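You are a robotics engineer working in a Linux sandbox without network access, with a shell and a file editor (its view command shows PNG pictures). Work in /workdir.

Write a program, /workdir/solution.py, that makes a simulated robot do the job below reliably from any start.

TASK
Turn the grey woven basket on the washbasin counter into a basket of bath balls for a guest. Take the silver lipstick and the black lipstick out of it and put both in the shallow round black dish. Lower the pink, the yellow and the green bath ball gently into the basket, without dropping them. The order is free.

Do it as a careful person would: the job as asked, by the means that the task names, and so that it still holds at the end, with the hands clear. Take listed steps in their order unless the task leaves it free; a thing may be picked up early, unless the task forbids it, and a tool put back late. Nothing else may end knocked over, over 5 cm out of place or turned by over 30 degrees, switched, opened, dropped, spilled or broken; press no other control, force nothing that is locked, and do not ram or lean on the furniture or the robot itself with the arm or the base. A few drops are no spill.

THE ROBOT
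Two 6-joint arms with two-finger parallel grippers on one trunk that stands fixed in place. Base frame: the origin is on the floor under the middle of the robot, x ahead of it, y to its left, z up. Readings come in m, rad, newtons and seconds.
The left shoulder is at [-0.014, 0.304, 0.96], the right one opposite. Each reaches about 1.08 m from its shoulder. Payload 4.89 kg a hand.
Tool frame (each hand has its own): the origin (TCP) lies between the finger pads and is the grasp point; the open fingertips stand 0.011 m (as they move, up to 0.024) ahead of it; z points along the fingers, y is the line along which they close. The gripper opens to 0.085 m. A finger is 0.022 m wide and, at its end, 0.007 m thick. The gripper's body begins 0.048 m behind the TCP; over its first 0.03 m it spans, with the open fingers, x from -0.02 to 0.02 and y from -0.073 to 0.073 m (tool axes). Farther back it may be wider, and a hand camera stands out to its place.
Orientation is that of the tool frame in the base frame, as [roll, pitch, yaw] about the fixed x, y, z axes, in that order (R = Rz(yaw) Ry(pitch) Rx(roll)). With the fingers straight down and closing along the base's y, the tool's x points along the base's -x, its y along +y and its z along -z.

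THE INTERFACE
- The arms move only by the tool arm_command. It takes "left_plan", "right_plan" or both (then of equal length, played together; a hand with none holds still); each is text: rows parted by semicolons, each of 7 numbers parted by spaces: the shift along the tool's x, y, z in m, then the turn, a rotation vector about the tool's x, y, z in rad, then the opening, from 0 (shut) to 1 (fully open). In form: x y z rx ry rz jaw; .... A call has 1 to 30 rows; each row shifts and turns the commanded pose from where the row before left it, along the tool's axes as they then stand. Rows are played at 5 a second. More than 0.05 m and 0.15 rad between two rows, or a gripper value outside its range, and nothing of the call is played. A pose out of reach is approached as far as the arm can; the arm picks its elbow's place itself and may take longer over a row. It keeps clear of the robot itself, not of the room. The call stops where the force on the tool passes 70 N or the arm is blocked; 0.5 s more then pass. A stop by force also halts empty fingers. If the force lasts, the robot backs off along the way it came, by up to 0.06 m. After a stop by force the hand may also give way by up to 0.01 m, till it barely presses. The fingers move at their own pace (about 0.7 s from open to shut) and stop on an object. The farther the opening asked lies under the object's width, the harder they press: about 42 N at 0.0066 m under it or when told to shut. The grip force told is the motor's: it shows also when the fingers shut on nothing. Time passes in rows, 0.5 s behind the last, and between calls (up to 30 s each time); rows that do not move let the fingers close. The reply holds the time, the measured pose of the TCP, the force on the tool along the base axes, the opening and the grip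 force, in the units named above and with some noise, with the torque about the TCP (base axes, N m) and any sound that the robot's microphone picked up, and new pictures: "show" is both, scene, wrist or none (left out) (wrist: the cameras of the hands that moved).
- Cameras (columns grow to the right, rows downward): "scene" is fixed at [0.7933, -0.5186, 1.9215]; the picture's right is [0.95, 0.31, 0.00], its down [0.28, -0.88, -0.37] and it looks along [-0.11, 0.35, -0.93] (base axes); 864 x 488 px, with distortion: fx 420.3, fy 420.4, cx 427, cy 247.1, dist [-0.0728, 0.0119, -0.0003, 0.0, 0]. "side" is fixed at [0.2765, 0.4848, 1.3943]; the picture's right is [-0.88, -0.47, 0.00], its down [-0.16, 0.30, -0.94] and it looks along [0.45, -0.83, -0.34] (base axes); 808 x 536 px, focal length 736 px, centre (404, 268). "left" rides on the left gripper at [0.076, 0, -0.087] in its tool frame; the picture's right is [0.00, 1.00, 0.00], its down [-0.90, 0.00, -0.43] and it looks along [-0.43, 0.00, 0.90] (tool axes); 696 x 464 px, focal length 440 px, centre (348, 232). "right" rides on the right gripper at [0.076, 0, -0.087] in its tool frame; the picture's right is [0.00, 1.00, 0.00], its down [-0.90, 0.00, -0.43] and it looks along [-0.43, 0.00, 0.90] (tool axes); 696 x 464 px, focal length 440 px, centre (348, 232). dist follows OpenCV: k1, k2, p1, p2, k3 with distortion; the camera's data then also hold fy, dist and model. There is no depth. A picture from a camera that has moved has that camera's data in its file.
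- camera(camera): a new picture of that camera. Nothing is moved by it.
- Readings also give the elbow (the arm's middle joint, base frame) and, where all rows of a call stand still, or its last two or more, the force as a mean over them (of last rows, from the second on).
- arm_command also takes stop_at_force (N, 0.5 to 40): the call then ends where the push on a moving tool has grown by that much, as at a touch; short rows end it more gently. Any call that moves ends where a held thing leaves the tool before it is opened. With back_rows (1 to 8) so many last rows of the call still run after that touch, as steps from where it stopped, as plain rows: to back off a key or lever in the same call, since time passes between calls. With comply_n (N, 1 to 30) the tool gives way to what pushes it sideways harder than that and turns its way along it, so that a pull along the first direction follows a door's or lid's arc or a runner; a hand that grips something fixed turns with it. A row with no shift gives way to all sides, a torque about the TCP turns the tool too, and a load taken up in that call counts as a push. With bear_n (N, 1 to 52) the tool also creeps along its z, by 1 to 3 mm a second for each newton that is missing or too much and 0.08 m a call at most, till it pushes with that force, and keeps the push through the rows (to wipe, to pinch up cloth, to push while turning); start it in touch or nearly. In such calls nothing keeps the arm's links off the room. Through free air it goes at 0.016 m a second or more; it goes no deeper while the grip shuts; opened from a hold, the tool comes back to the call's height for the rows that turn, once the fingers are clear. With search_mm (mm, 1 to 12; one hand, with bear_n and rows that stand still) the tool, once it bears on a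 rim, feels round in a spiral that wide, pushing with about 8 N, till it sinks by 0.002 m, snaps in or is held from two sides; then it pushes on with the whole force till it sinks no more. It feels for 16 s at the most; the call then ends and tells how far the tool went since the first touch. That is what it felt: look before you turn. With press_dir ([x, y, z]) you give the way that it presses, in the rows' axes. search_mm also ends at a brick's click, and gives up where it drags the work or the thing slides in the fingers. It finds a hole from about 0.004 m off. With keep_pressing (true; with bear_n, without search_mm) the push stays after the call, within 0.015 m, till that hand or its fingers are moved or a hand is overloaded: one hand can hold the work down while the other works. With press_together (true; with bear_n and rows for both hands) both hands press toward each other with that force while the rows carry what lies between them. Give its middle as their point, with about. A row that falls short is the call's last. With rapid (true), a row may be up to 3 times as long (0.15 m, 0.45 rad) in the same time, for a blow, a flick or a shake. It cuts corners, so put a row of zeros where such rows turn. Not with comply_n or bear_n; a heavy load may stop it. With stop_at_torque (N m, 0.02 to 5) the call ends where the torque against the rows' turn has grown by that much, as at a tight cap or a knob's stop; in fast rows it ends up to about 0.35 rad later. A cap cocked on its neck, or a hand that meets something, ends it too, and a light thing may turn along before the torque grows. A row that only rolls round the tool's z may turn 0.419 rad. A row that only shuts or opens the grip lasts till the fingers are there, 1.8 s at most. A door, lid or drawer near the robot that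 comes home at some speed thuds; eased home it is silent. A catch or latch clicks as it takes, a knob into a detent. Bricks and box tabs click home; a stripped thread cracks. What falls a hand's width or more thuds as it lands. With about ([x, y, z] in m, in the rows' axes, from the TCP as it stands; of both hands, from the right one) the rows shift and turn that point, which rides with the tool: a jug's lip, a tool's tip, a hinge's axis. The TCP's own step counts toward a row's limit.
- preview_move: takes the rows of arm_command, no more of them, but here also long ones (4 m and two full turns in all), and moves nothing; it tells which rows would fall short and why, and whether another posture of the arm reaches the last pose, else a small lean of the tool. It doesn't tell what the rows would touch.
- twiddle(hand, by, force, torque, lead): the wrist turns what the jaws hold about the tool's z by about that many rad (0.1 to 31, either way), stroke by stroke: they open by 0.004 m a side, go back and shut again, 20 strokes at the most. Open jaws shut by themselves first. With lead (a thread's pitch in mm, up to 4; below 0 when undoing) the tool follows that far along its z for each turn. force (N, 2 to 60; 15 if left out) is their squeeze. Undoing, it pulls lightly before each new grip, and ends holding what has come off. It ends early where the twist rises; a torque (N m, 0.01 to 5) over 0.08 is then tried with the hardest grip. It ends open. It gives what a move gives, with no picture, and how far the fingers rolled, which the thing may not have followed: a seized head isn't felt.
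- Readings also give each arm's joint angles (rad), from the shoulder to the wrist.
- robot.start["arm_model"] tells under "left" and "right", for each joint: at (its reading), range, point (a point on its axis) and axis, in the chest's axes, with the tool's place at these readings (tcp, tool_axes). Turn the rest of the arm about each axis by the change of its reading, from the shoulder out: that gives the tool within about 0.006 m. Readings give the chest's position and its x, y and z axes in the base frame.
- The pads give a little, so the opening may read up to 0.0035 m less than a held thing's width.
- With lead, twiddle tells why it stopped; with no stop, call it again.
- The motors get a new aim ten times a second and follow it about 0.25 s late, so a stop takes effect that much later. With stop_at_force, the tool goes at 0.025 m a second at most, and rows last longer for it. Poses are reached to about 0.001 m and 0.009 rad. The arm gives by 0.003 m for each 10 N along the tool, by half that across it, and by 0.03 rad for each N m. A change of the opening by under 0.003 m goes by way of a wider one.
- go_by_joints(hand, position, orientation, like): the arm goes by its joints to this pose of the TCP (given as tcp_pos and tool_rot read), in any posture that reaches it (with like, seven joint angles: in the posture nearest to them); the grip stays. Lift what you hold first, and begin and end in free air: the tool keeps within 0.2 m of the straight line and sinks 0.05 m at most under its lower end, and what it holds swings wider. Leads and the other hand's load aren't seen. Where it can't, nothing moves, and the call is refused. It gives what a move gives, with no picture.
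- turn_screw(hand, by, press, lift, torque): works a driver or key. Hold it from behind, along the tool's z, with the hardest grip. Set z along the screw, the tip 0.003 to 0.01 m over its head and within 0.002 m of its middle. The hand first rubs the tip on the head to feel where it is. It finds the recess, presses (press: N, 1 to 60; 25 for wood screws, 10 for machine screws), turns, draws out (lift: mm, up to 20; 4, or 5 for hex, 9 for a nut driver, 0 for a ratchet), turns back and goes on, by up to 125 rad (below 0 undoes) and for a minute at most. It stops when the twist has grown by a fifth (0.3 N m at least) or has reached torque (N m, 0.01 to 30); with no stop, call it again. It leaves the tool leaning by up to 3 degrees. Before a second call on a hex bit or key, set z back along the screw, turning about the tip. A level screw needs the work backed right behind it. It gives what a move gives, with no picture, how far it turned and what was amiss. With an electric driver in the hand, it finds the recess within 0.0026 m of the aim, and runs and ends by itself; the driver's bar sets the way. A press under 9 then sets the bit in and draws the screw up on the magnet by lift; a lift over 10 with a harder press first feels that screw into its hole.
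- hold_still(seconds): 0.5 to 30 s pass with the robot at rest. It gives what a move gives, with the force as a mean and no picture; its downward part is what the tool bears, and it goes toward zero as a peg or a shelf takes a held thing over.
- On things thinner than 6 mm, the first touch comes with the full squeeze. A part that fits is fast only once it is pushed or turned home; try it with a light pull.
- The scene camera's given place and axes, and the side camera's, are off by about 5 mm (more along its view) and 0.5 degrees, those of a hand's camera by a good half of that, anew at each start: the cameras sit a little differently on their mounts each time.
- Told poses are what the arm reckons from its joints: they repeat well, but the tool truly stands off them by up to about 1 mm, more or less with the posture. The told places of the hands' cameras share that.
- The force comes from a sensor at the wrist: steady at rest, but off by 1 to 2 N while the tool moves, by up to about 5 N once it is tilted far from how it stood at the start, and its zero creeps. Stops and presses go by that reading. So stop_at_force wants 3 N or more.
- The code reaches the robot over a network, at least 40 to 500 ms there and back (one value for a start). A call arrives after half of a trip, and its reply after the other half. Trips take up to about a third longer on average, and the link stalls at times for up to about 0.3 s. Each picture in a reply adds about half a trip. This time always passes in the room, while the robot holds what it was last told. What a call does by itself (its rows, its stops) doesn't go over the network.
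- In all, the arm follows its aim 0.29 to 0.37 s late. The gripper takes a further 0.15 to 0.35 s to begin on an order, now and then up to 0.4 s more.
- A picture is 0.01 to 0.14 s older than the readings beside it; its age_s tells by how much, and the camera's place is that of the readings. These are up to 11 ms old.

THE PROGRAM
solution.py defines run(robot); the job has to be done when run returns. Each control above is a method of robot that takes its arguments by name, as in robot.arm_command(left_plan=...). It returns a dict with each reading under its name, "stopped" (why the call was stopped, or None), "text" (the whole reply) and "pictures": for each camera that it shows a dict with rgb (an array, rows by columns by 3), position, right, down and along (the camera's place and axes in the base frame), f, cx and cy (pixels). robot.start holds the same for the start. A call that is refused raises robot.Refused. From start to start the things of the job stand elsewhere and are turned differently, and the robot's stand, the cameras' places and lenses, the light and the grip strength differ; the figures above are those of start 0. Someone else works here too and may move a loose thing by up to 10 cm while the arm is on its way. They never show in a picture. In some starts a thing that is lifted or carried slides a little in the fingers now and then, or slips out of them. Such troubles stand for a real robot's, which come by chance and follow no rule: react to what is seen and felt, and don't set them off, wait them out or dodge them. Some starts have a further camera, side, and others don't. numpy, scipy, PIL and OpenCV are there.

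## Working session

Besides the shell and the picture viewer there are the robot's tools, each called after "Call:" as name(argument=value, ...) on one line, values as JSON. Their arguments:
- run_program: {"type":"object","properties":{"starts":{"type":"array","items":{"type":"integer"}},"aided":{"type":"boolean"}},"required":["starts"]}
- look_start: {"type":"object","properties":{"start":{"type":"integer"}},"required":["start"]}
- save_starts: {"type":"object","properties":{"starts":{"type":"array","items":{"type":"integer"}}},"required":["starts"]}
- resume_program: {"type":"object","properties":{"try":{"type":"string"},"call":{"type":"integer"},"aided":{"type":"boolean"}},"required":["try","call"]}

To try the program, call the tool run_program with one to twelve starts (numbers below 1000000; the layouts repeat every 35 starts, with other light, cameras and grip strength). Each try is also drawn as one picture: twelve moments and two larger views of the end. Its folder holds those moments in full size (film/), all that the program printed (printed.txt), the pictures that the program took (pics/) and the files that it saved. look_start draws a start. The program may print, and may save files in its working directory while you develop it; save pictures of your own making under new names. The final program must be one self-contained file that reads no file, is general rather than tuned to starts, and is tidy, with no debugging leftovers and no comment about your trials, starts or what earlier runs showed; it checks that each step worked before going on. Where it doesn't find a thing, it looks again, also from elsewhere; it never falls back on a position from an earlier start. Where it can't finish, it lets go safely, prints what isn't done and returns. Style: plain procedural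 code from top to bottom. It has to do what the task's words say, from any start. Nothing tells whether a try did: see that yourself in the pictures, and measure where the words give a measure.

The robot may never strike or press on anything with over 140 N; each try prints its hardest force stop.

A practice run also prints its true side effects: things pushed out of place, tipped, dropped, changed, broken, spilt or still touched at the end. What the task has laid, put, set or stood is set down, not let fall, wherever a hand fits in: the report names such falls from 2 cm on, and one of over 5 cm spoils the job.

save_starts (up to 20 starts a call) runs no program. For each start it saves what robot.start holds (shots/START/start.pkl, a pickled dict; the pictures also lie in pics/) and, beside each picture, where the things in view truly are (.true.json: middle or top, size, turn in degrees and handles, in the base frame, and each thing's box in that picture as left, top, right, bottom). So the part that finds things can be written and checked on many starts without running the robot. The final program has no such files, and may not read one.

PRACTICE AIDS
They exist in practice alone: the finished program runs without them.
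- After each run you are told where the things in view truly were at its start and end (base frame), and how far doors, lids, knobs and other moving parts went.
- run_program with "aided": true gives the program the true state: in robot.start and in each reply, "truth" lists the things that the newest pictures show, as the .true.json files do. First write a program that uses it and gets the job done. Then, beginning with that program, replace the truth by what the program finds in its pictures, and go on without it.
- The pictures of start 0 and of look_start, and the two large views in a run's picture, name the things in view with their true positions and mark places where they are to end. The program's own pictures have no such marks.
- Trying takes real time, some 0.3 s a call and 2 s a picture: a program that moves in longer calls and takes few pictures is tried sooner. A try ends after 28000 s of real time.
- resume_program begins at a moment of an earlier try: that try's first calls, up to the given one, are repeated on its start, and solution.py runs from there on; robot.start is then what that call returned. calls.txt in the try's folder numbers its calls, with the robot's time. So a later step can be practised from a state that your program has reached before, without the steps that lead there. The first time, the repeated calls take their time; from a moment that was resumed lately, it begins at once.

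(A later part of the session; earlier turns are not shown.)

Call:
run_program(starts=[3,7,10,12,13,21,23,31], aided=true)

```text
start 3: the program ran to its end; ended at 325 s after 165 calls; force stops 0; side effects: none; picture: runs/010_start3/film.png
truly, at the start (base frame, m): lipstick middle [0.824, 0.048, 0.887], turned -80.0 degrees; ring dish middle [0.96, 0.041, 0.912], turned -90.0 degrees; lipstick middle [0.78, 0.018, 0.887], turned -80.0 degrees; bath fizzer middle [0.676, 0.064, 0.874], turned -130.0 degrees; woven basket middle [0.8, 0.06, 0.894], turned -90.0 degrees; bath fizzer middle [0.592, 0.08, 0.874], turned -103.0 degrees; bath fizzer middle [0.638, -0.011, 0.874], turned -5.0 degrees; spray trigger middle [0.645, 0.258, 1.238], turned to -0.0 degrees (shut 0.0, open 22.0); room spray bottle middle [0.654, 0.233, 1.179], turned -160.0 degrees; candle glass middle [0.648, 0.358, 1.117], turned -90.0 degrees; scent refill box middle [0.715, 0.228, 1.169], turned -84.0 degrees; first aid tin lid middle [0.612, 0.468, 1.155], turned to -0.0 degrees (shut 0.0, open 100.0); first aid tin middle [0.612, 0.468, 1.111], turned -90.0 degrees; lipstick cap middle [0.78, 0.018, 0.904], turned -80.0 degrees
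truly, at the end (base frame, m): lipstick middle [0.94, 0.044, 0.888], turned -55.0 degrees; ring dish middle [0.96, 0.041, 0.912], turned -90.0 degrees; lipstick middle [0.971, 0.062, 0.888], turned -171.0 degrees; bath fizzer middle [0.816, 0.067, 0.878], turned 7.0 degrees; woven basket middle [0.793, 0.051, 0.894], turned -91.0 degrees; bath fizzer middle [0.77, 0.02, 0.878], turned -155.0 degrees; bath fizzer middle [0.769, 0.086, 0.878], turned 139.0 degrees; spray trigger middle [0.645, 0.258, 1.238], turned to -0.0 degrees (shut 0.0, open 22.0); room spray bottle middle [0.654, 0.233, 1.179], turned -160.0 degrees; candle glass middle [0.648, 0.358, 1.117], turned -90.0 degrees; scent refill box middle [0.715, 0.228, 1.169], turned -84.0 degrees; first aid tin lid middle [0.612, 0.468, 1.155], turned to -0.0 degrees (shut 0.0, open 100.0); first aid tin middle [0.612, 0.468, 1.111], turned -90.0 degrees
truly, parts that move: spray trigger turns from 0 (shut) to 22 (open) degrees: -0 at the start, -0 to -0 on the way, -0 at the end; first aid tin lid turns from 0 (shut) to 100 (open) degrees: -0 at the start, -0 to -0 on the way, -0 at the end; soap dispenser pump slides from 0 (shut) to 14 (open) mm: -0 at the start, -0 to -0 on the way, -0 at the end
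t 12.0  0.4s
    plan_ball right [0.6743 0.0657 0.889 ] lean 8 cost 0.19   0.6s
#146 t284.4 cpu19 arm r [0.6747, 0.0655, 0.9827] [172.0, -0.0, 45.0] F [0.2, 1.0, 0.0] w 0.0624 
#147 t288.8 cpu19 arm r [0.674, 0.0656, 0.8937] [172.0, -0.0, 45.0] F [0.3, 1.1, 0.8] w 0.0624 
#148 t290.2 cpu19 arm r [0.6743, 0.0657, 0.8897] [172.0, -0.0, 45.0] F [0.4, 1.0, 1.1] w 0.0624 
#149 t292.6 cpu19 arm r [0.6742, 0.0657, 0.8908] [172.0, -0.0, 45.0] F [0.2, 1.5, 2.6] w 0.0488 
#150 t294.2 cpu19 arm r [0.6736, 0.0656, 0.9193] [172.0, -0.0, 45.0] F [0.1, 0.7, -1.4] w 0.0476 
#151 t296.0 cpu19 arm r [0.6747, 0.0663, 1.0036] [172.0, -0.0, 45.0] F [0.9, 0.6, -1.1] w 0.0476 
== put_ball
    basket_place right [0.8152 0.063  0.9048] lean 12 cost 4.74 lift 12.0  0.4s
#152 t301.5 cpu20 arm r [0.8105, 0.0632, 1.003] [168.0, -0.0, 179.0] F [-0.4, 0.3, -1.1] w 0.0476 
#153 camera right
    ball in hand [ 0.7  0.4 21.5]
    basket [ 7.9300e-01  5.1000e-02 -9.1007e+01] balls in [[31.0, -22.0, np.float64(0.876)], [-35.0, -25.0, np.float64(0.876)]]
    basket_place right [0.8158 0.0621 0.9076] lean 12 cost 3.21 lift 10.5  0.5s
#154 t303.2 cpu21 arm r [0.8119, 0.0617, 1.0025] [168.0, -0.0, 179.0] F [-1.7, 0.7, -0.6] w 0.0476 
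#155 t306.0 cpu21 arm r [0.8116, 0.0627, 0.953] [168.0, -0.0, 179.0] F [-1.2, 1.0, -1.5] w 0.0476 
#156 t307.8 cpu21 arm r [0.8168, 0.0621, 0.9289] [168.0, -0.0, 179.0] F [-1.7, 0.6, -0.5] w 0.0476 
#157 t310.9 cpu21 arm r [0.8161, 0.0621, 0.9067] [168.0, -0.0, 179.0] F [-1.1, 0.5, -1.2] w 0.0476 
#158 t312.5 cpu21 arm r [0.8161, 0.0621, 0.9068] [168.0, -0.0, 179.0] F [-1.8, 0.6, 0.4] w 0.054 
#159 t314.1 cpu21 arm r [0.8162, 0.0621, 0.9365] [168.0, -0.0, 179.0] F [-0.8, 0.1, -0.4] w 0.054 
#160 t315.5 cpu21 arm r [0.8155, 0.062, 0.9834] [168.0, -0.0, 179.0] F [-0.3, 0.7, -0.9] w 0.054 
#161 t317.0 cpu21 arm r [0.7768, 0.0498, 1.0382] [180.0, 15.0, 180.0] F [0.3, 1.9, 0.3] w 0.054 
#162 camera right
    basket [ 7.9300e-01  5.1000e-02 -9.1007e+01] balls in [[31.0, -22.0, np.float64(0.876)], [-35.0, -25.0, np.float64(0.876)], [-16.0, 23.0, np.float64(0.876)]]
== survey
#163 t321.1 cpu21 arm r [0.7898, -0.0372, 1.1496] [-180.0, -30.0, 90.0] F [-1.5, 0.0, -0.3] w 0.054 
#164 camera right
    basket [ 7.9300e-01  5.1000e-02 -9.1007e+01] balls in [[31.0, -22.0, np.float64(0.876)], [-35.0, -25.0, np.float64(0.876)], [-16.0, 23.0, np.float64(0.876)]]
#165 t325.2 cpu21 arm r [0.524, -0.2002, 1.1979] [180.0, -0.0, -180.0] F [-0.1, 0.8, 0.3] w 0.054 
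missing [] to move [] []

start 7: the program ran to its end; ended at 245 s after 124 calls; force stops 0; side effects: none; picture: runs/010_start7/film.png
truly, at the start (base frame, m): lipstick middle [0.44, -0.831, 0.887], turned -81.0 degrees; ring dish middle [0.391, -0.96, 0.912], turned 180.0 degrees; lipstick middle [0.395, -0.86, 0.887], turned -81.0 degrees; bath fizzer middle [0.499, -0.597, 0.874], turned -100.0 degrees; woven basket middle [0.416, -0.818, 0.894], turned -91.0 degrees; bath fizzer middle [0.43, -0.63, 0.874], turned -180.0 degrees; bath fizzer middle [0.333, -0.605, 0.874], turned -136.0 degrees; room spray bottle middle [0.583, -0.654, 1.179], turned 110.0 degrees; spray trigger middle [0.608, -0.645, 1.238], turned to -0.0 degrees (shut 0.0, open 22.0); scent refill box middle [0.578, -0.715, 1.169], turned -174.0 degrees; candle glass middle [0.708, -0.648, 1.117], turned 180.0 degrees; first aid tin lid middle [0.818, -0.612, 1.155], turned to -0.0 degrees (shut 0.0, open 100.0)
truly, at the end (base frame, m): lipstick middle [0.395, -0.941, 0.888], turned -156.0 degrees; ring dish middle [0.391, -0.96, 0.912], turned -180.0 degrees; bath fizzer middle [0.393, -0.804, 0.886], turned 73.0 degrees; woven basket middle [0.417, -0.817, 0.894], turned -92.0 degrees; bath fizzer middle [0.435, -0.842, 0.878], turned 140.0 degrees; bath fizzer middle [0.443, -0.784, 0.878], turned -113.0 degrees; room spray bottle middle [0.583, -0.654, 1.179], turned 110.0 degrees; spray trigger middle [0.608, -0.645, 1.238], turned to -0.0 degrees (shut 0.0, open 22.0); scent refill box middle [0.578, -0.715, 1.169], turned -174.0 degrees; candle glass middle [0.708, -0.648, 1.117], turned 180.0 degrees; first aid tin lid middle [0.818, -0.612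, 1.155], turned to -0.0 degrees (shut 0.0, open 100.0)
truly, parts that move: spray trigger turns from 0 (shut) to 22 (open) degrees: -0 at the start, -0 to -0 on the way, -0 at the end; first aid tin lid turns from 0 (shut) to 100 (open) degrees: -0 at the start, -0 to -0 on the way, -0 at the end; soap dispenser pump slides from 0 (shut) to 14 (open) mm: -0 at the start, -0 to -0 on the way, -0 at the end
    plan_ball right [ 0.492  -0.5927  0.8871] lean 29 cost 1.46   0.6s
#105 t200.7 cpu17 arm r [0.4922, -0.5924, 0.9836] [-163.0, 23.0, -173.0] F [-0.9, -0.6, -1.2] w 0.062 
#106 t205.3 cpu17 arm r [0.4921, -0.5935, 0.891] [-163.0, 23.0, -173.0] F [-0.5, -0.7, -1.3] w 0.062 
#107 t206.6 cpu17 arm r [0.492, -0.5933, 0.887] [-163.0, 23.0, -173.0] F [-0.8, -0.6, -1.1] w 0.062 
#108 t208.4 cpu17 arm r [0.4919, -0.5932, 0.887] [-163.0, 23.0, -173.0] F [-1.0, -0.9, -1.0] w 0.0492 
#109 t210.3 cpu17 arm r [0.4922, -0.5933, 0.9164] [-163.0, 23.0, -173.0] F [-0.9, -0.7, -1.4] w 0.0492 
#110 t212.2 cpu17 arm r [0.4921, -0.5928, 1.003] [-163.0, 23.0, -173.0] F [-0.9, -0.1, -1.9] w 0.0492 
== put_ball
    basket_place right [ 0.3941 -0.8084  0.9083] lean 6 cost 7.97 lift 15.2  0.4s
#111 t219.2 cpu17 arm r [0.399, -0.8086, 1.0035] [-174.0, 0.0, -1.0] F [0.4, -0.3, -1.0] w 0.0492 
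#112 camera right
    ball in hand [ 0.2 -0.8 17.4]
    basket [  0.416  -0.817 -91.007] balls in [[-31.0, 22.0, np.float64(0.876)], [24.0, 16.0, np.float64(0.876)]]
    basket_place right [ 0.394  -0.8084  0.9083] lean 6 cost 7.14 lift 15.0  0.4s
#113 t221.0 cpu18 arm r [0.3988, -0.8088, 1.0031] [-174.0, -0.0, -1.0] F [0.5, -0.7, -0.5] w 0.0492 
#114 t224.0 cpu18 arm r [0.3985, -0.8084, 0.9495] [-174.0, -0.0, -1.0] F [-0.4, -0.4, -0.8] w 0.0492 
#115 t225.9 cpu18 arm r [0.3944, -0.8086, 0.9251] [-174.0, -0.0, -1.0] F [0.1, -1.0, 0.4] w 0.0492 
#116 t228.6 cpu18 arm r [0.394, -0.8086, 0.9076] [-174.0, -0.0, -1.0] F [-0.3, -0.2, 0.7] w 0.0492 
#117 t230.2 cpu18 arm r [0.3939, -0.8085, 0.9071] [-174.0, -0.0, -1.0] F [-0.2, 0.1, -0.1] w 0.054 
#118 t231.9 cpu18 arm r [0.3937, -0.808, 0.9375] [-174.0, -0.0, -1.0] F [0.0, -0.6, -0.1] w 0.054 
#119 t233.3 cpu18 arm r [0.3947, -0.8089, 0.9828] [-174.0, -0.0, -1.0] F [0.8, -0.2, -0.3] w 0.054 
#120 t239.2 cpu18 arm r [0.425, -0.8195, 1.0401] [180.0, 0.0, 165.0] F [0.0, -0.6, -0.4] w 0.054 
#121 camera right
    basket [  0.417  -0.817 -92.007] balls in [[-34.0, 25.0, np.float64(0.876)], [24.0, 19.0, np.float64(0.876)], [-12.0, -24.0, np.float64(0.884)]]
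== survey
#122 t241.8 cpu18 arm r [0.4237, -0.8057, 1.1647] [-180.0, -15.0, 120.0] F [0.3, -0.6, -0.3] w 0.054 
#123 camera right
    basket [  0.417  -0.817 -92.007] balls in [[-34.0, 25.0, np.float64(0.876)], [24.0, 19.0, np.float64(0.876)], [-12.0, -24.0, np.float64(0.884)]]
#124 t245.4 cpu18 arm r [0.4026, -0.4821, 1.2337] [-180.0, -0.0, 180.0] F [0.8, -0.3, -0.6] w 0.054 
missing [] to move [] []

start 10: the program ran to its end; ended at 312 s after 162 calls; force stops 0; side effects: none; picture: runs/010_start10/film.png
truly, at the start (base frame, m): lipstick middle [0.874, -0.102, 0.887], turned -80.0 degrees; ring dish middle [1.01, -0.109, 0.912], turned -90.0 degrees; bath fizzer middle [0.735, 0.018, 0.874], turned 42.0 degrees; woven basket middle [0.85, -0.09, 0.894], turned -90.0 degrees; bath fizzer middle [0.74, -0.063, 0.874], turned 13.0 degrees; bath fizzer middle [0.658, -0.105, 0.874], turned 117.0 degrees; first aid tin middle [0.662, 0.318, 1.111], turned -90.0 degrees; first aid tin lid middle [0.662, 0.318, 1.155], turned to -0.0 degrees (shut 0.0, open 100.0); candle glass middle [0.698, 0.208, 1.117], turned -90.0 degrees; toothpaste box middle [0.684, 0.414, 1.13], turned -87.0 degrees; green purge knob middle [0.639, 0.306, 1.352], turned to 0.0 degrees (shut 0.0, open 90.0); eucalyptus lotion bottle middle [0.765, 0.302, 1.159], turned -70.0 degrees; room spray bottle middle [0.704, 0.083, 1.179], turned -160.0 degrees; spray trigger middle [0.695, 0.108, 1.238], turned to -0.0 degrees (shut 0.0, open 22.0); eucalyptus lotion bottle cap middle [0.765, 0.302, 1.237], turned -70.0 degrees; toilet roll middle [0.65, 0.608, 1.126], turned 110.0 degrees
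truly, at the end (base frame, m): lipstick middle [0.989, -0.105, 0.888], turned -55.0 degrees; ring dish middle [1.01, -0.109, 0.912], turned -90.0 degrees; lipstick middle [1.011, -0.084, 0.888], turned -55.0 degrees; bath fizzer middle [0.828, -0.104, 0.887], turned -63.0 degrees; woven basket middle [0.845, -0.091, 0.894], turned -91.0 degrees; bath fizzer middle [0.861, -0.069, 0.878], turned 7.0 degrees; bath fizzer middle [0.867, -0.122, 0.878], turned 139.0 degrees; first aid tin middle [0.662, 0.318, 1.111], turned -90.0 degrees; first aid tin lid middle [0.662, 0.318, 1.155], turned to -0.0 degrees (shut 0.0, open 100.0); candle glass middle [0.698, 0.208, 1.117], turned -90.0 degrees; toothpaste box middle [0.684, 0.414, 1.13], turned -87.0 degrees; green purge knob middle [0.639, 0.306, 1.352], turned to 0.0 degrees (shut 0.0, open 90.0); eucalyptus lotion bottle middle [0.765, 0.302, 1.159], turned -70.0 degrees; room spray bottle middle [0.704, 0.083, 1.179], turned -160.0 degrees; spray trigger middle [0.695, 0.108, 1.238], turned to -0.0 degrees (shut 0.0, open 22.0); eucalyptus lotion bottle cap middle [0.765, 0.302, 1.237], turned -70.0 degrees
truly, parts that move: first aid tin lid turns from 0 (shut) to 100 (open) degrees: -0 at the start, -0 to -0 on the way, -0 at the end; green purge knob turns from 0 (shut) to 90 (open) degrees: 0 at the start, 0 to 0 on the way, 0 at the end; spray trigger turns from 0 (shut) to 22 (open) degrees: -0 at the start, -0 to -0 on the way, -0 at the end; soap dispenser pump slides from 0 (shut) to 14 (open) mm: -0 at the start, -0 to -0 on the way, -0 at the end
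 not be lowered nearer than 64 mm to the basket's floor
== recover
#144 t274.7 cpu19 hold r [0.8333, -0.0991, 0.9595] [-174.0, 0.0, 180.0] F [-0.2, -0.1, -1.3] w 0.0491 
#145 t276.2 cpu19 arm r [0.833, -0.0993, 0.9894] [-174.0, -0.0, 180.0] F [-0.4, -0.1, -1.1] w 0.0491 
#146 t277.2 cpu19 arm r [0.8329, -0.0992, 1.0036] [-174.0, 0.0, 180.0] F [-0.4, -0.5, -1.1] w 0.0491 
== survey
#147 t282.6 cpu19 arm r [0.8236, -0.0973, 1.1647] [-180.0, -15.0, 30.0] F [-0.1, -0.9, -1.1] w 0.0491 
#148 camera right
    ball in hand [-0.6 -0.8 19.4]
    basket [  0.85   -0.091 -90.007] balls in [[30.0, 23.0, np.float64(0.876)], [-22.0, 16.0, np.float64(0.876)]]
== put_ball
    basket_place right [ 0.8274 -0.099   0.9083] lean 6 cost 6.55 lift 13.0  0.4s
#149 t288.6 cpu20 arm r [0.831, -0.0984, 1.003] [-174.0, 0.0, 180.0] F [-0.6, -0.2, -0.6] w 0.0491 
#150 camera right
    ball in hand [ 0.4 -0.3 19.1]
    basket [  0.85   -0.091 -90.007] balls in [[30.0, 23.0, np.float64(0.876)], [-22.0, 16.0, np.float64(0.876)]]
    basket_place right [ 0.8284 -0.099   0.9083] lean 6 cost 6.13 lift 13.2  0.6s
#151 t290.4 cpu20 arm r [0.8324, -0.0985, 1.0035] [-174.0, 0.0, 180.0] F [-0.3, -0.1, -0.9] w 0.0491 
#152 t293.3 cpu20 arm r [0.8327, -0.099, 0.9527] [-174.0, -0.0, 180.0] F [1.1, -0.5, 2.3] w 0.0491 
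#153 t295.3 cpu20 arm r [0.8284, -0.0987, 0.9263] [-174.0, 0.0, 180.0] F [0.0, -0.2, -0.4] w 0.0491 
#154 t298.1 cpu20 arm r [0.8285, -0.0988, 0.9076] [-174.0, 0.0, 180.0] F [-0.2, -0.1, -0.6] w 0.0491 
#155 t299.5 cpu20 arm r [0.8286, -0.0988, 0.9075] [-174.0, 0.0, 180.0] F [-0.1, -0.2, 0.2] w 0.0534 
#156 t301.1 cpu20 arm r [0.8288, -0.0985, 0.9378] [-174.0, 0.0, 180.0] F [-0.3, -0.2, -0.3] w 0.0534 
#157 t302.5 cpu20 arm r [0.8283, -0.0995, 0.9828] [-174.0, 0.0, 180.0] F [-0.3, -0.5, -0.4] w 0.0534 
#158 t306.1 cpu21 arm r [0.8496, -0.1266, 1.0341] [-180.0, -15.0, 90.0] F [0.3, -0.1, -0.6] w 0.0534 
#159 camera right
    basket [ 8.4500e-01 -9.1000e-02 -9.1007e+01] balls in [[31.0, 23.0, np.float64(0.876)], [-22.0, 16.0, np.float64(0.876)], [13.0, -17.0, np.float64(0.885)]]
== survey
#160 t307.9 cpu21 arm r [0.8138, -0.1829, 1.1495] [180.0, -30.0, 75.0] F [0.3, -0.7, -0.9] w 0.0534 
#161 camera right
    basket [ 8.4500e-01 -9.1000e-02 -9.1007e+01] balls in [[31.0, 23.0, np.float64(0.876)], [-22.0, 16.0, np.float64(0.876)], [13.0, -17.0, np.float64(0.885)]]
#162 t312.3 cpu21 arm r [0.5124, -0.3097, 1.1968] [180.0, 0.0, -180.0] F [0.0, -0.4, -0.6] w 0.0534 
missing [] to move [] []

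start 12: the program ran to its end; ended at 277 s after 124 calls; force stops 0; side effects: none; picture: runs/010_start12/film.png
truly, at the start (base frame, m): lipstick middle [0.806, -0.282, 0.887], turned 51.0 degrees; ring dish middle [0.92, -0.437, 0.912], turned -135.0 degrees; lipstick middle [0.858, -0.295, 0.887], turned 51.0 degrees; bath fizzer middle [0.808, -0.158, 0.874], turned 111.0 degrees; woven basket middle [0.813, -0.308, 0.894], turned 41.0 degrees; bath fizzer middle [0.714, -0.177, 0.874], turned -135.0 degrees; bath fizzer middle [0.702, -0.272, 0.874], turned 75.0 degrees; lipstick cap middle [0.806, -0.282, 0.904], turned 51.0 degrees
truly, at the end (base frame, m): lipstick middle [0.911, -0.416, 0.888], turned -102.0 degrees; ring dish middle [0.92, -0.437, 0.912], turned -135.0 degrees; lipstick middle [0.941, -0.425, 0.888], turned -27.0 degrees; bath fizzer middle [0.815, -0.332, 0.878], turned -22.0 degrees; woven basket middle [0.811, -0.308, 0.894], turned 41.0 degrees; bath fizzer middle [0.818, -0.281, 0.878], turned -135.0 degrees; bath fizzer middle [0.769, -0.312, 0.878], turned 90.0 degrees
truly, parts that move: spray trigger turns from 0 (shut) to 22 (open) degrees: -0 at the start, -0 to -0 on the way, -0 at the end; soap dispenser pump slides from 0 (shut) to 14 (open) mm: -0 at the start, -0 to -0 on the way, -0 at the end
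.17 lift 13.8  0.5s
    plan_ball right [ 0.8026 -0.163   0.8875] lean 25 cost 1.87   0.6s
#105 t232.0 cpu17 arm r [0.8028, -0.1631, 0.9824] [-171.0, 23.0, -117.0] F [0.2, -1.4, 0.1] w 0.0624 
#106 t236.9 cpu17 arm r [0.802, -0.1616, 0.8923] [-171.0, 23.0, -117.0] F [0.5, -1.5, 0.5] w 0.0624 
#107 t238.5 cpu17 arm r [0.8023, -0.1625, 0.8886] [-171.0, 23.0, -117.0] F [0.3, -0.8, 0.4] w 0.0624 
#108 t241.0 cpu17 arm r [0.8022, -0.1625, 0.8887] [-171.0, 24.0, -116.0] F [0.1, -1.2, 2.7] w 0.0492 
#109 t242.8 cpu17 arm r [0.8027, -0.1627, 0.9182] [-171.0, 24.0, -116.0] F [0.1, -0.7, -1.6] w 0.0492 
#110 t244.8 cpu17 arm r [0.8024, -0.1627, 1.0037] [-171.0, 24.0, -116.0] F [-0.2, -0.9, -1.1] w 0.0492 
== put_ball
    basket_place right [ 0.8173 -0.3331  0.9065] lean 12 cost 6.64 lift 13.8  0.4s
#111 t250.1 cpu17 arm r [0.8145, -0.3297, 1.0031] [-168.0, 0.0, 125.0] F [0.6, 1.4, 0.4] w 0.0492 
#112 camera right
    ball in hand [ 0.1 -0.1 19.5]
    basket [ 0.812 -0.308 41.003] balls in [[-33.0, 23.0, np.float64(0.876)], [20.0, 14.0, np.float64(0.876)]]
    basket_place right [ 0.8162 -0.3294  0.9077] lean 13 cost 5.36 lift 12.8  0.5s
#113 t252.9 cpu18 arm r [0.8133, -0.3261, 1.003] [-174.0, 12.0, 114.0] F [0.1, 1.2, -0.9] w 0.0492 
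#114 t256.2 cpu18 arm r [0.8134, -0.3263, 0.9502] [-174.0, 12.0, 114.0] F [0.5, 0.6, 0.2] w 0.0492 
#115 t258.2 cpu18 arm r [0.8162, -0.3292, 0.9269] [-174.0, 12.0, 114.0] F [0.0, 0.7, 0.3] w 0.0492 
#116 t261.5 cpu18 arm r [0.8165, -0.3289, 0.9066] [-174.0, 12.0, 114.0] F [0.2, 0.8, -0.6] w 0.0492 
#117 t263.1 cpu18 arm r [0.8165, -0.3289, 0.9066] [-174.0, 12.0, 114.0] F [0.3, 1.1, 0.2] w 0.054 
#118 t264.9 cpu18 arm r [0.8163, -0.329, 0.9369] [-174.0, 12.0, 114.0] F [0.4, 0.6, 0.3] w 0.054 
#119 t266.6 cpu18 arm r [0.8161, -0.3288, 0.983] [-174.0, 12.0, 114.0] F [0.6, 1.1, 0.2] w 0.054 
#120 t269.3 cpu18 arm r [0.807, -0.3165, 1.0396] [180.0, 0.0, 60.0] F [0.2, 0.3, -0.4] w 0.054 
#121 camera right
    basket [ 0.811 -0.308 41.003] balls in [[-34.0, 25.0, np.float64(0.876)], [23.0, 16.0, np.float64(0.876)], [-13.0, -21.0, np.float64(0.876)]]
== survey
#122 t272.0 cpu18 arm r [0.806, -0.317, 1.1651] [-180.0, -15.0, 60.0] F [-0.3, 0.1, -0.3] w 0.054 
#123 camera right
    basket [ 0.811 -0.308 41.003] balls in [[-34.0, 25.0, np.float64(0.876)], [23.0, 16.0, np.float64(0.876)], [-13.0, -21.0, np.float64(0.876)]]
#124 t277.3 cpu18 arm r [0.4937, -0.3812, 1.1968] [-180.0, 0.0, -180.0] F [-0.2, 0.1, -0.1] w 0.054 
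missing [] to move [] []

start 13: the program ran to its end; ended at 298 s after 143 calls; force stops 2, the hardest at 70 N; side effects: none; picture: runs/010_start13/film.png
truly, at the start (base frame, m): ring dish middle [0.896, -0.467, 0.912], turned 118.0 degrees; bath fizzer middle [0.778, -0.212, 0.874], turned -135.0 degrees; woven basket middle [0.801, -0.343, 0.894], turned -139.0 degrees; bath fizzer middle [0.714, -0.247, 0.874], turned -135.0 degrees; bath fizzer middle [0.659, -0.297, 0.874], turned -56.0 degrees
truly, at the end (base frame, m): lipstick middle [0.877, -0.47, 0.888], turned -161.0 degrees; ring dish middle [0.896, -0.467, 0.912], turned 118.0 degrees; lipstick middle [0.915, -0.46, 0.888], turned 13.0 degrees; bath fizzer middle [0.778, -0.212, 0.874], turned -135.0 degrees; woven basket middle [0.812, -0.342, 0.894], turned -139.0 degrees; bath fizzer middle [0.807, -0.367, 0.878], turned -132.0 degrees; bath fizzer middle [0.851, -0.339, 0.878], turned -71.0 degrees
truly, parts that move: spray trigger turns from 0 (shut) to 22 (open) degrees: -0 at the start, -0 to -0 on the way, -0 at the end; soap dispenser pump slides from 0 (shut) to 14 (open) mm: -0 at the start, -0 to -0 on the way, -0 at the end; first aid tin lid turns from 0 (shut) to 100 (open) degrees: -0 at the start, -0 to -0 on the way, -0 at the end
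t 1.60   0.4s
#131 t274.7 cpu20 arm r [0.7736, -0.2138, 0.9832] [164.0, -12.0, 78.0] F [0.4, -1.3, 1.0] w 0.0624 ['stops so far: 2, the hardest at 70 N']
#132 camera right
    basket [   0.812   -0.342 -139.01 ] balls in [[-31.0, 23.0, np.float64(0.876)], [20.0, 16.0, np.float64(0.876)]]
    basket_place right [ 0.8069 -0.3172  0.9063] lean 12 cost 5.97 lift 13.5  0.5s
    plan_ball right [ 0.7726 -0.2142  0.8881] lean 20 cost 0.58   0.6s
#133 t277.1 cpu21 arm r [0.7732, -0.2149, 0.9834] [164.0, -12.0, 78.0] F [0.0, -1.6, 0.2] w 0.0624 ['stops so far: 2, the hardest at 70 N']
#134 t278.6 cpu21 arm r [0.7731, -0.2148, 0.979] [164.0, -12.0, 79.0] F [-0.7, -1.5, 0.5] w 0.0624 ['stops so far: 2, the hardest at 70 N', 'stopped in row 3 (right hand): the force on the tool changed by as much as was asked; the commanded pose now l']
Setback: the fingers met something on the way down
== recover
#135 t280.4 cpu21 hold r [0.7731, -0.2149, 0.979] [163.0, -12.0, 79.0] F [-0.2, -1.5, 0.6] w 0.0624 ['stops so far: 2, the hardest at 70 N']
#136 t281.5 cpu21 arm r [0.7732, -0.2151, 0.983] [164.0, -12.0, 78.0] F [0.2, -1.1, 0.1] w 0.0624 ['stops so far: 2, the hardest at 70 N']
== survey
#137 t283.9 cpu21 arm r [0.7933, -0.276, 1.1544] [165.0, -14.0, 34.0] F [0.1, -0.6, -0.4] w 0.0624 ['stops so far: 2, the hardest at 70 N']
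#138 camera right
    basket [   0.812   -0.342 -139.01 ] balls in [[-31.0, 23.0, np.float64(0.876)], [20.0, 16.0, np.float64(0.876)]]
== pick_up plan_ball
    basket_place right [ 0.8069 -0.3172  0.9063] lean 12 cost 6.03 lift 13.5  0.3s
    plan_ball right [ 0.7733 -0.212   0.8885] lean 16 cost 1.77   0.5s
#139 t288.3 cpu22 arm r [0.7748, -0.2123, 0.9916] [164.0, -3.0, 90.0] F [4.1, -5.2, 16.1] w 0.0624 ['stops so far: 2, the hardest at 70 N']
Setback: a move ended early: the hand fell short
== recover
#140 t290.1 cpu22 hold r [0.7744, -0.2121, 0.9913] [164.0, -3.0, 90.0] F [3.6, -4.6, 17.4] w 0.0624 ['stops so far: 2, the hardest at 70 N']
== survey
#141 t292.1 cpu22 arm r [0.7698, -0.2658, 1.1426] [165.0, 3.0, 90.0] F [0.3, -1.4, -0.5] w 0.0624 ['stops so far: 2, the hardest at 70 N']
Setback: a move ended early: the hand fell short
== recover
#142 t293.9 cpu22 hold r [0.7696, -0.2654, 1.1426] [165.0, 3.0, 90.0] F [-0.2, -1.1, -0.3] w 0.0624 ['stops so far: 2, the hardest at 70 N']
#143 t297.8 cpu22 arm r [0.393, -0.3965, 1.2841] [180.0, 0.0, 180.0] F [-0.3, -1.5, 0.1] w 0.0624 ['stops so far: 2, the hardest at 70 N']
missing [] to move [] ['pink']

start 21: the program ran to its end; ended at 258 s after 126 calls; force stops 0; side effects: none; picture: runs/010_start21/film.png
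truly, at the start (base frame, m): ring dish middle [0.708, -0.649, 0.912], turned -135.0 degrees; bath fizzer middle [0.586, -0.375, 0.874], turned -140.0 degrees; woven basket middle [0.596, -0.544, 0.894], turned 142.0 degrees; bath fizzer middle [0.539, -0.303, 0.874], turned 38.0 degrees; bath fizzer middle [0.474, -0.46, 0.874], turned -135.0 degrees; room spray bottle middle [0.627, -0.298, 1.179], turned 155.0 degrees; scent refill box middle [0.667, -0.344, 1.169], turned -129.0 degrees; candle glass middle [0.711, -0.205, 1.117], turned -135.0 degrees; first aid tin lid middle [0.764, -0.102, 1.155], turned to -0.0 degrees (shut 0.0, open 100.0); lipstick cap middle [0.575, -0.502, 0.904], turned 152.0 degrees; lipstick cap middle [0.572, -0.555, 0.904], turned 152.0 degrees; first aid tin middle [0.764, -0.102, 1.111], turned -135.0 degrees; green purge knob middle [0.739, -0.094, 1.352], turned to 0.0 degrees (shut 0.0, open 90.0); heater stop valve middle [0.749, -0.153, 1.378], turned to 90.0 degrees (shut 0.0, open 90.0)
truly, at the end (base frame, m): lipstick middle [0.701, -0.628, 0.888], turned -175.0 degrees; ring dish middle [0.708, -0.649, 0.912], turned -135.0 degrees; lipstick middle [0.731, -0.647, 0.888], turned -33.0 degrees; bath fizzer middle [0.573, -0.555, 0.878], turned 62.0 degrees; woven basket middle [0.599, -0.553, 0.894], turned 142.0 degrees; bath fizzer middle [0.623, -0.545, 0.878], turned 22.0 degrees; bath fizzer middle [0.61, -0.593, 0.878], turned 179.0 degrees; room spray bottle middle [0.627, -0.298, 1.179], turned 155.0 degrees; scent refill box middle [0.667, -0.344, 1.169], turned -129.0 degrees; candle glass middle [0.711, -0.205, 1.117], turned -135.0 degrees; first aid tin lid middle [0.764, -0.102, 1.155], turned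 to -0.0 degrees (shut 0.0, open 100.0); first aid tin middle [0.764, -0.102, 1.111], turned -135.0 degrees; green purge knob middle [0.739, -0.094, 1.352], turned to 0.0 degrees (shut 0.0, open 90.0); heater stop valve middle [0.749, -0.153, 1.378], turned to 90.0 degrees (shut 0.0, open 90.0)
truly, parts that move: first aid tin lid turns from 0 (shut) to 100 (open) degrees: -0 at the start, -0 to -0 on the way, -0 at the end; green purge knob turns from 0 (shut) to 90 (open) degrees: 0 at the start, 0 to 0 on the way, 0 at the end; heater stop valve turns from 0 (shut) to 90 (open) degrees: 90 at the start, 90 to 90 on the way, 90 at the end; soap dispenser pump slides from 0 (shut) to 14 (open) mm: -0 at the start, -0 to -0 on the way, -0 at the end
25 -0.3064  0.8875] lean 25 cost 1.58   0.5s
#107 t220.9 cpu17 arm r [0.5329, -0.3065, 0.9821] [-171.0, 23.0, -131.0] F [-0.3, -0.1, -0.6] w 0.0624 
#108 t225.6 cpu17 arm r [0.5327, -0.3057, 0.892] [-171.0, 24.0, -131.0] F [0.2, -0.5, 0.0] w 0.0624 
#109 t227.0 cpu17 arm r [0.5319, -0.3066, 0.8881] [-171.0, 24.0, -131.0] F [0.0, -0.9, -0.5] w 0.0624 
#110 t229.3 cpu17 arm r [0.5318, -0.3065, 0.8881] [-171.0, 24.0, -131.0] F [0.5, -0.6, -0.4] w 0.0497 
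#111 t231.0 cpu17 arm r [0.5318, -0.3066, 0.9178] [-171.0, 23.0, -131.0] F [-0.3, -0.1, -1.7] w 0.0497 
#112 t232.8 cpu17 arm r [0.5321, -0.3062, 1.0026] [-171.0, 23.0, -131.0] F [0.1, -0.3, -1.6] w 0.0497 
== put_ball
    basket_place right [ 0.6223 -0.5433  0.9063] lean 12 cost 6.33 lift 13.5  0.3s
#113 t235.8 cpu17 arm r [0.619, -0.5474, 1.0025] [-168.0, 0.0, -128.0] F [0.1, -0.1, -0.2] w 0.0497 
#114 camera right
    ball in hand [-0.8 -0.1 19.2]
    basket [  0.599  -0.553 142.01 ] balls in [[-32.0, 23.0, np.float64(0.876)], [18.0, 16.0, np.float64(0.876)]]
    basket_place right [ 0.6186 -0.5453  0.9078] lean 13 cost 5.72 lift 13.2  0.5s
#115 t238.3 cpu17 arm r [0.6158, -0.5489, 1.0024] [-174.0, 12.0, -145.0] F [-0.3, -0.4, -0.7] w 0.0497 
#116 t241.3 cpu17 arm r [0.6167, -0.5488, 0.9506] [-174.0, 12.0, -145.0] F [0.0, -0.3, -0.3] w 0.0497 
#117 t243.2 cpu17 arm r [0.6185, -0.545, 0.9262] [-174.0, 12.0, -145.0] F [0.1, -0.1, -0.2] w 0.0497 
#118 t246.1 cpu17 arm r [0.6191, -0.5452, 0.9065] [-174.0, 12.0, -145.0] F [0.0, -0.2, -0.5] w 0.0497 
#119 t247.7 cpu17 arm r [0.6191, -0.5452, 0.9067] [-174.0, 12.0, -145.0] F [-0.1, 0.1, 0.5] w 0.0535 
#120 t249.3 cpu18 arm r [0.6187, -0.5452, 0.9366] [-174.0, 12.0, -145.0] F [-0.1, 0.0, -0.1] w 0.0535 
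#121 t250.8 cpu18 arm r [0.6188, -0.5452, 0.9831] [-174.0, 12.0, -145.0] F [-0.2, -0.6, 0.0] w 0.0535 
#122 t252.5 cpu18 arm r [0.6207, -0.5711, 1.0367] [165.0, 0.0, -150.0] F [-0.3, -0.6, -0.4] w 0.0535 
#123 camera right
    basket [  0.599  -0.553 142.01 ] balls in [[-33.0, 25.0, np.float64(0.876)], [19.0, 18.0, np.float64(0.876)], [-14.0, -21.0, np.float64(0.876)]]
== survey
#124 t255.1 cpu18 arm r [0.6214, -0.5179, 1.1651] [180.0, -15.0, 165.0] F [0.2, -0.6, -0.3] w 0.0535 
#125 camera right
    basket [  0.599  -0.553 142.01 ] balls in [[-33.0, 25.0, np.float64(0.876)], [19.0, 18.0, np.float64(0.876)], [-14.0, -21.0, np.float64(0.876)]]
#126 t257.8 cpu18 arm r [0.325, -0.4558, 1.1945] [180.0, 0.0, -180.0] F [0.1, -0.3, 0.2] w 0.0535 
missing [] to move [] []

start 23: the program ran to its end; ended at 213 s after 113 calls; force stops 0; side effects: none; picture: runs/010_start23/film.png
truly, at the start (base frame, m): lipstick middle [0.814, -0.301, 0.887], turned -131.0 degrees; ring dish middle [0.88, -0.418, 0.912], turned -113.0 degrees; lipstick middle [0.763, -0.286, 0.887], turned -131.0 degrees; bath fizzer middle [0.771, -0.117, 0.874], turned 108.0 degrees; woven basket middle [0.808, -0.275, 0.894], turned -141.0 degrees; bath fizzer middle [0.714, -0.177, 0.874], turned -135.0 degrees; bath fizzer middle [0.686, -0.247, 0.874], turned -135.0 degrees
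truly, at the end (base frame, m): lipstick middle [0.864, -0.404, 0.888], turned -163.0 degrees; ring dish middle [0.88, -0.418, 0.912], turned -113.0 degrees; lipstick middle [0.9, -0.406, 0.888], turned -169.0 degrees; bath fizzer middle [0.786, -0.265, 0.887], turned 20.0 degrees; woven basket middle [0.804, -0.272, 0.894], turned -141.0 degrees; bath fizzer middle [0.835, -0.269, 0.878], turned 153.0 degrees; bath fizzer middle [0.794, -0.308, 0.878], turned -150.0 degrees
truly, parts that move: spray trigger turns from 0 (shut) to 22 (open) degrees: -0 at the start, -0 to -0 on the way, -0 at the end; soap dispenser pump slides from 0 (shut) to 14 (open) mm: -0 at the start, -0 to -0 on the way, -0 at the end
n_ball right [ 0.7625 -0.1228  0.8858] lean 37 cost 1.84   0.4s
#94 t175.0 cpu15 arm r [0.762, -0.1231, 0.9823] [-170.0, 35.0, -129.0] F [0.5, -1.7, 0.1] w 0.0624 
#95 t179.6 cpu15 arm r [0.7625, -0.1228, 0.8902] [-170.0, 36.0, -129.0] F [0.0, -2.5, -0.4] w 0.0624 
#96 t180.9 cpu15 arm r [0.7627, -0.1228, 0.8862] [-170.0, 36.0, -129.0] F [0.4, -2.6, -0.2] w 0.0624 
#97 t183.3 cpu15 arm r [0.7626, -0.1228, 0.8863] [-170.0, 36.0, -129.0] F [0.1, -2.3, -0.2] w 0.0499 
#98 t184.9 cpu15 arm r [0.7623, -0.1221, 0.9163] [-170.0, 36.0, -129.0] F [0.7, -1.7, -1.5] w 0.0499 
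#99 t186.7 cpu15 arm r [0.7628, -0.122, 1.0035] [-170.0, 36.0, -129.0] F [0.9, -1.8, -1.2] w 0.0499 
== put_ball
    basket_place right [ 0.7892 -0.2617  0.9083] lean 6 cost 8.23 lift 15.2  0.5s
#100 t191.2 cpu15 arm r [0.7924, -0.2654, 1.0032] [-174.0, 0.0, 135.0] F [0.4, 0.0, -0.7] w 0.0499 
#101 camera right
    ball in hand [-2.4 -0.8 19.3]
    basket [   0.808   -0.275 -141.01 ] balls in [[30.0, 22.0, np.float64(0.876)], [-26.0, 17.0, np.float64(0.876)]]
    basket_place right [ 0.7876 -0.2598  0.9084] lean 6 cost 6.13 lift 13.2  0.5s
#102 t193.0 cpu16 arm r [0.7905, -0.263, 1.0028] [-174.0, 0.0, 135.0] F [-0.2, 0.3, -1.3] w 0.0499 
#103 t196.2 cpu16 arm r [0.7906, -0.2626, 0.9505] [-174.0, -0.0, 135.0] F [1.1, 0.9, -0.8] w 0.0499 
#104 t198.0 cpu16 arm r [0.7875, -0.2599, 0.9273] [-174.0, -0.0, 135.0] F [1.5, -0.4, -0.8] w 0.0499 
#105 t200.8 cpu16 arm r [0.7877, -0.2598, 0.9069] [-174.0, -0.0, 135.0] F [-0.2, 0.0, -1.5] w 0.0499 
#106 t202.3 cpu16 arm r [0.7877, -0.2598, 0.9069] [-174.0, -0.0, 135.0] F [0.0, 0.2, -1.3] w 0.0547 
#107 t203.9 cpu16 arm r [0.7872, -0.2599, 0.9377] [-174.0, -0.0, 135.0] F [0.5, 0.2, -1.2] w 0.0547 
#108 t205.3 cpu16 arm r [0.7875, -0.26, 0.983] [-174.0, -0.0, 135.0] F [0.4, 1.0, -0.6] w 0.0547 
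#109 t206.9 cpu16 arm r [0.8254, -0.3055, 1.0336] [-180.0, -15.0, 120.0] F [0.3, -0.1, -0.7] w 0.0547 
#110 camera right
    basket [   0.804   -0.272 -141.01 ] balls in [[30.0, 22.0, np.float64(0.876)], [-26.0, 17.0, np.float64(0.876)], [10.0, -17.0, np.float64(0.885)]]
== survey
#111 t208.9 cpu16 arm r [0.8158, -0.3208, 1.1645] [180.0, -15.0, 90.0] F [0.9, -0.5, -0.4] w 0.0547 
#112 camera right
    basket [   0.804   -0.272 -141.01 ] balls in [[30.0, 22.0, np.float64(0.876)], [-26.0, 17.0, np.float64(0.876)], [10.0, -17.0, np.float64(0.885)]]
#113 t212.8 cpu16 arm r [0.4246, -0.3639, 1.2829] [180.0, 0.0, -180.0] F [1.0, -0.5, 0.5] w 0.0547 
missing [] to move [] []

start 31: the program ran to its end; ended at 284 s after 156 calls; force stops 0; side effects: none; picture: runs/010_start31/film.png
truly, at the start (base frame, m): lipstick middle [0.803, 0.027, 0.887], turned -63.0 degrees; ring dish middle [0.96, 0.041, 0.912], turned -90.0 degrees; lipstick middle [0.77, -0.014, 0.887], turned -63.0 degrees; bath fizzer middle [0.639, 0.162, 0.874], turned 60.0 degrees; woven basket middle [0.777, 0.032, 0.894], turned -73.0 degrees; bath fizzer middle [0.63, 0.08, 0.874], turned -90.0 degrees; bath fizzer middle [0.648, -0.006, 0.874], turned 143.0 degrees; room spray bottle middle [0.654, 0.233, 1.179], turned -160.0 degrees; green purge knob middle [0.589, 0.456, 1.352], turned to 0.0 degrees (shut 0.0, open 90.0); scent refill box middle [0.715, 0.228, 1.169], turned -84.0 degrees; heater stop valve middle [0.638, 0.421, 1.378], turned to 90.0 degrees (shut 0.0, open 90.0); candle glass middle [0.648, 0.358, 1.117], turned -90.0 degrees; first aid tin lid middle [0.612, 0.468, 1.155], turned to -0.0 degrees (shut 0.0, open 100.0); first aid tin middle [0.612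, 0.468, 1.111], turned -90.0 degrees
truly, at the end (base frame, m): lipstick middle [0.942, 0.033, 0.888], turned -64.0 degrees; ring dish middle [0.96, 0.041, 0.912], turned -90.0 degrees; lipstick middle [0.951, 0.062, 0.888], turned -122.0 degrees; bath fizzer middle [0.758, 0.021, 0.887], turned -26.0 degrees; woven basket middle [0.772, 0.031, 0.894], turned -74.0 degrees; bath fizzer middle [0.782, 0.064, 0.878], turned -64.0 degrees; bath fizzer middle [0.803, 0.007, 0.878], turned 145.0 degrees; room spray bottle middle [0.654, 0.233, 1.179], turned -160.0 degrees; green purge knob middle [0.589, 0.456, 1.352], turned to 0.0 degrees (shut 0.0, open 90.0); scent refill box middle [0.715, 0.228, 1.169], turned -84.0 degrees; heater stop valve middle [0.638, 0.421, 1.378], turned to 90.0 degrees (shut 0.0, open 90.0); candle glass middle [0.648, 0.358, 1.117], turned -90.0 degrees; first aid tin lid middle [0.612, 0.468, 1.155], turned to -0.0 degrees (shut 0.0, open 100.0); first aid tin middle [0.612, 0.468, 1.111], turned -90.0 degrees
truly, parts that move: green purge knob turns from 0 (shut) to 90 (open) degrees: 0 at the start, 0 to 0 on the way, 0 at the end; heater stop valve turns from 0 (shut) to 90 (open) degrees: 90 at the start, 90 to 90 on the way, 90 at the end; first aid tin lid turns from 0 (shut) to 100 (open) degrees: -0 at the start, -0 to -0 on the way, -0 at the end; soap dispenser pump slides from 0 (shut) to 14 (open) mm: -0 at the start, -0 to -0 on the way, -0 at the end
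_ball right [0.6371 0.1519 0.8858] lean 37 cost 1.84   0.3s
#137 t242.0 cpu19 arm r [0.6368, 0.1524, 0.9826] [-170.0, 35.0, -84.0] F [0.7, 1.8, -2.2] w 0.0623 
#138 t246.5 cpu19 arm r [0.6373, 0.1508, 0.8895] [-170.0, 36.0, -84.0] F [0.5, 1.8, -1.8] w 0.0623 
#139 t247.6 cpu19 arm r [0.6372, 0.1518, 0.886] [-170.0, 36.0, -84.0] F [0.7, 1.4, -1.8] w 0.0623 
#140 t249.9 cpu19 arm r [0.6372, 0.1517, 0.886] [-170.0, 36.0, -84.0] F [0.5, 1.7, -1.9] w 0.0504 
#141 t251.4 cpu19 arm r [0.6371, 0.152, 0.916] [-170.0, 36.0, -84.0] F [1.0, 2.1, -3.0] w 0.0504 
#142 t253.1 cpu19 arm r [0.6371, 0.1508, 1.0028] [-170.0, 35.0, -84.0] F [0.7, 2.0, -2.7] w 0.0504 
== put_ball
    basket_place right [0.7576 0.0196 0.9083] lean 6 cost 8.19 lift 15.2  0.5s
#143 t256.9 cpu20 arm r [0.7623, 0.0208, 1.0034] [-174.0, 0.0, -157.0] F [-0.7, 0.5, -1.7] w 0.0504 
#144 camera right
    ball in hand [-1.  -0.6 18.4]
    basket [ 7.7700e-01  3.2000e-02 -7.3005e+01] balls in [[31.0, 23.0, np.float64(0.876)], [-30.0, 20.0, np.float64(0.876)]]
    basket_place right [0.7566 0.0193 0.9083] lean 6 cost 6.69 lift 14.0  0.4s
#145 t258.4 cpu20 arm r [0.7612, 0.0209, 1.0028] [-174.0, -0.0, -157.0] F [-0.9, 0.0, -1.7] w 0.0504 
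#146 t261.2 cpu20 arm r [0.7616, 0.0209, 0.9498] [-174.0, -0.0, -157.0] F [0.0, 0.2, -1.3] w 0.0504 
#147 t263.0 cpu20 arm r [0.7565, 0.0196, 0.9259] [-174.0, -0.0, -157.0] F [0.4, 0.5, -0.3] w 0.0504 
#148 t265.6 cpu20 arm r [0.7567, 0.0192, 0.907] [-174.0, -0.0, -157.0] F [0.2, 0.2, -1.0] w 0.0504 
#149 t267.3 cpu20 arm r [0.7567, 0.0192, 0.9072] [-174.0, -0.0, -157.0] F [0.0, 0.3, -0.1] w 0.0539 
#150 t268.8 cpu20 arm r [0.7564, 0.0192, 0.9371] [-174.0, -0.0, -157.0] F [0.0, 0.2, -0.7] w 0.0539 
#151 t270.1 cpu20 arm r [0.7566, 0.0193, 0.9829] [-174.0, -0.0, -157.0] F [0.0, 0.0, -0.7] w 0.0539 
#152 t275.9 cpu20 arm r [0.7175, 0.0533, 1.0187] [163.0, -29.0, 8.0] F [-1.3, 0.7, -0.5] w 0.0539 
#153 camera right
    basket [ 7.7200e-01  3.1000e-02 -7.4005e+01] balls in [[32.0, 23.0, np.float64(0.876)], [-29.0, 19.0, np.float64(0.876)], [6.0, -16.0, np.float64(0.885)]]
== survey
#154 t277.5 cpu20 arm r [0.6901, 0.0624, 1.1491] [-180.0, -30.0, 0.0] F [-0.8, 1.9, -1.2] w 0.0539 
#155 camera right
    basket [ 7.7200e-01  3.1000e-02 -7.4005e+01] balls in [[32.0, 23.0, np.float64(0.876)], [-29.0, 19.0, np.float64(0.876)], [6.0, -16.0, np.float64(0.885)]]
#156 t284.0 cpu20 arm r [0.4514, -0.1483, 1.2118] [180.0, 0.0, -180.0] F [0.0, 0.8, -0.8] w 0.0539 
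missing [] to move [] []
```

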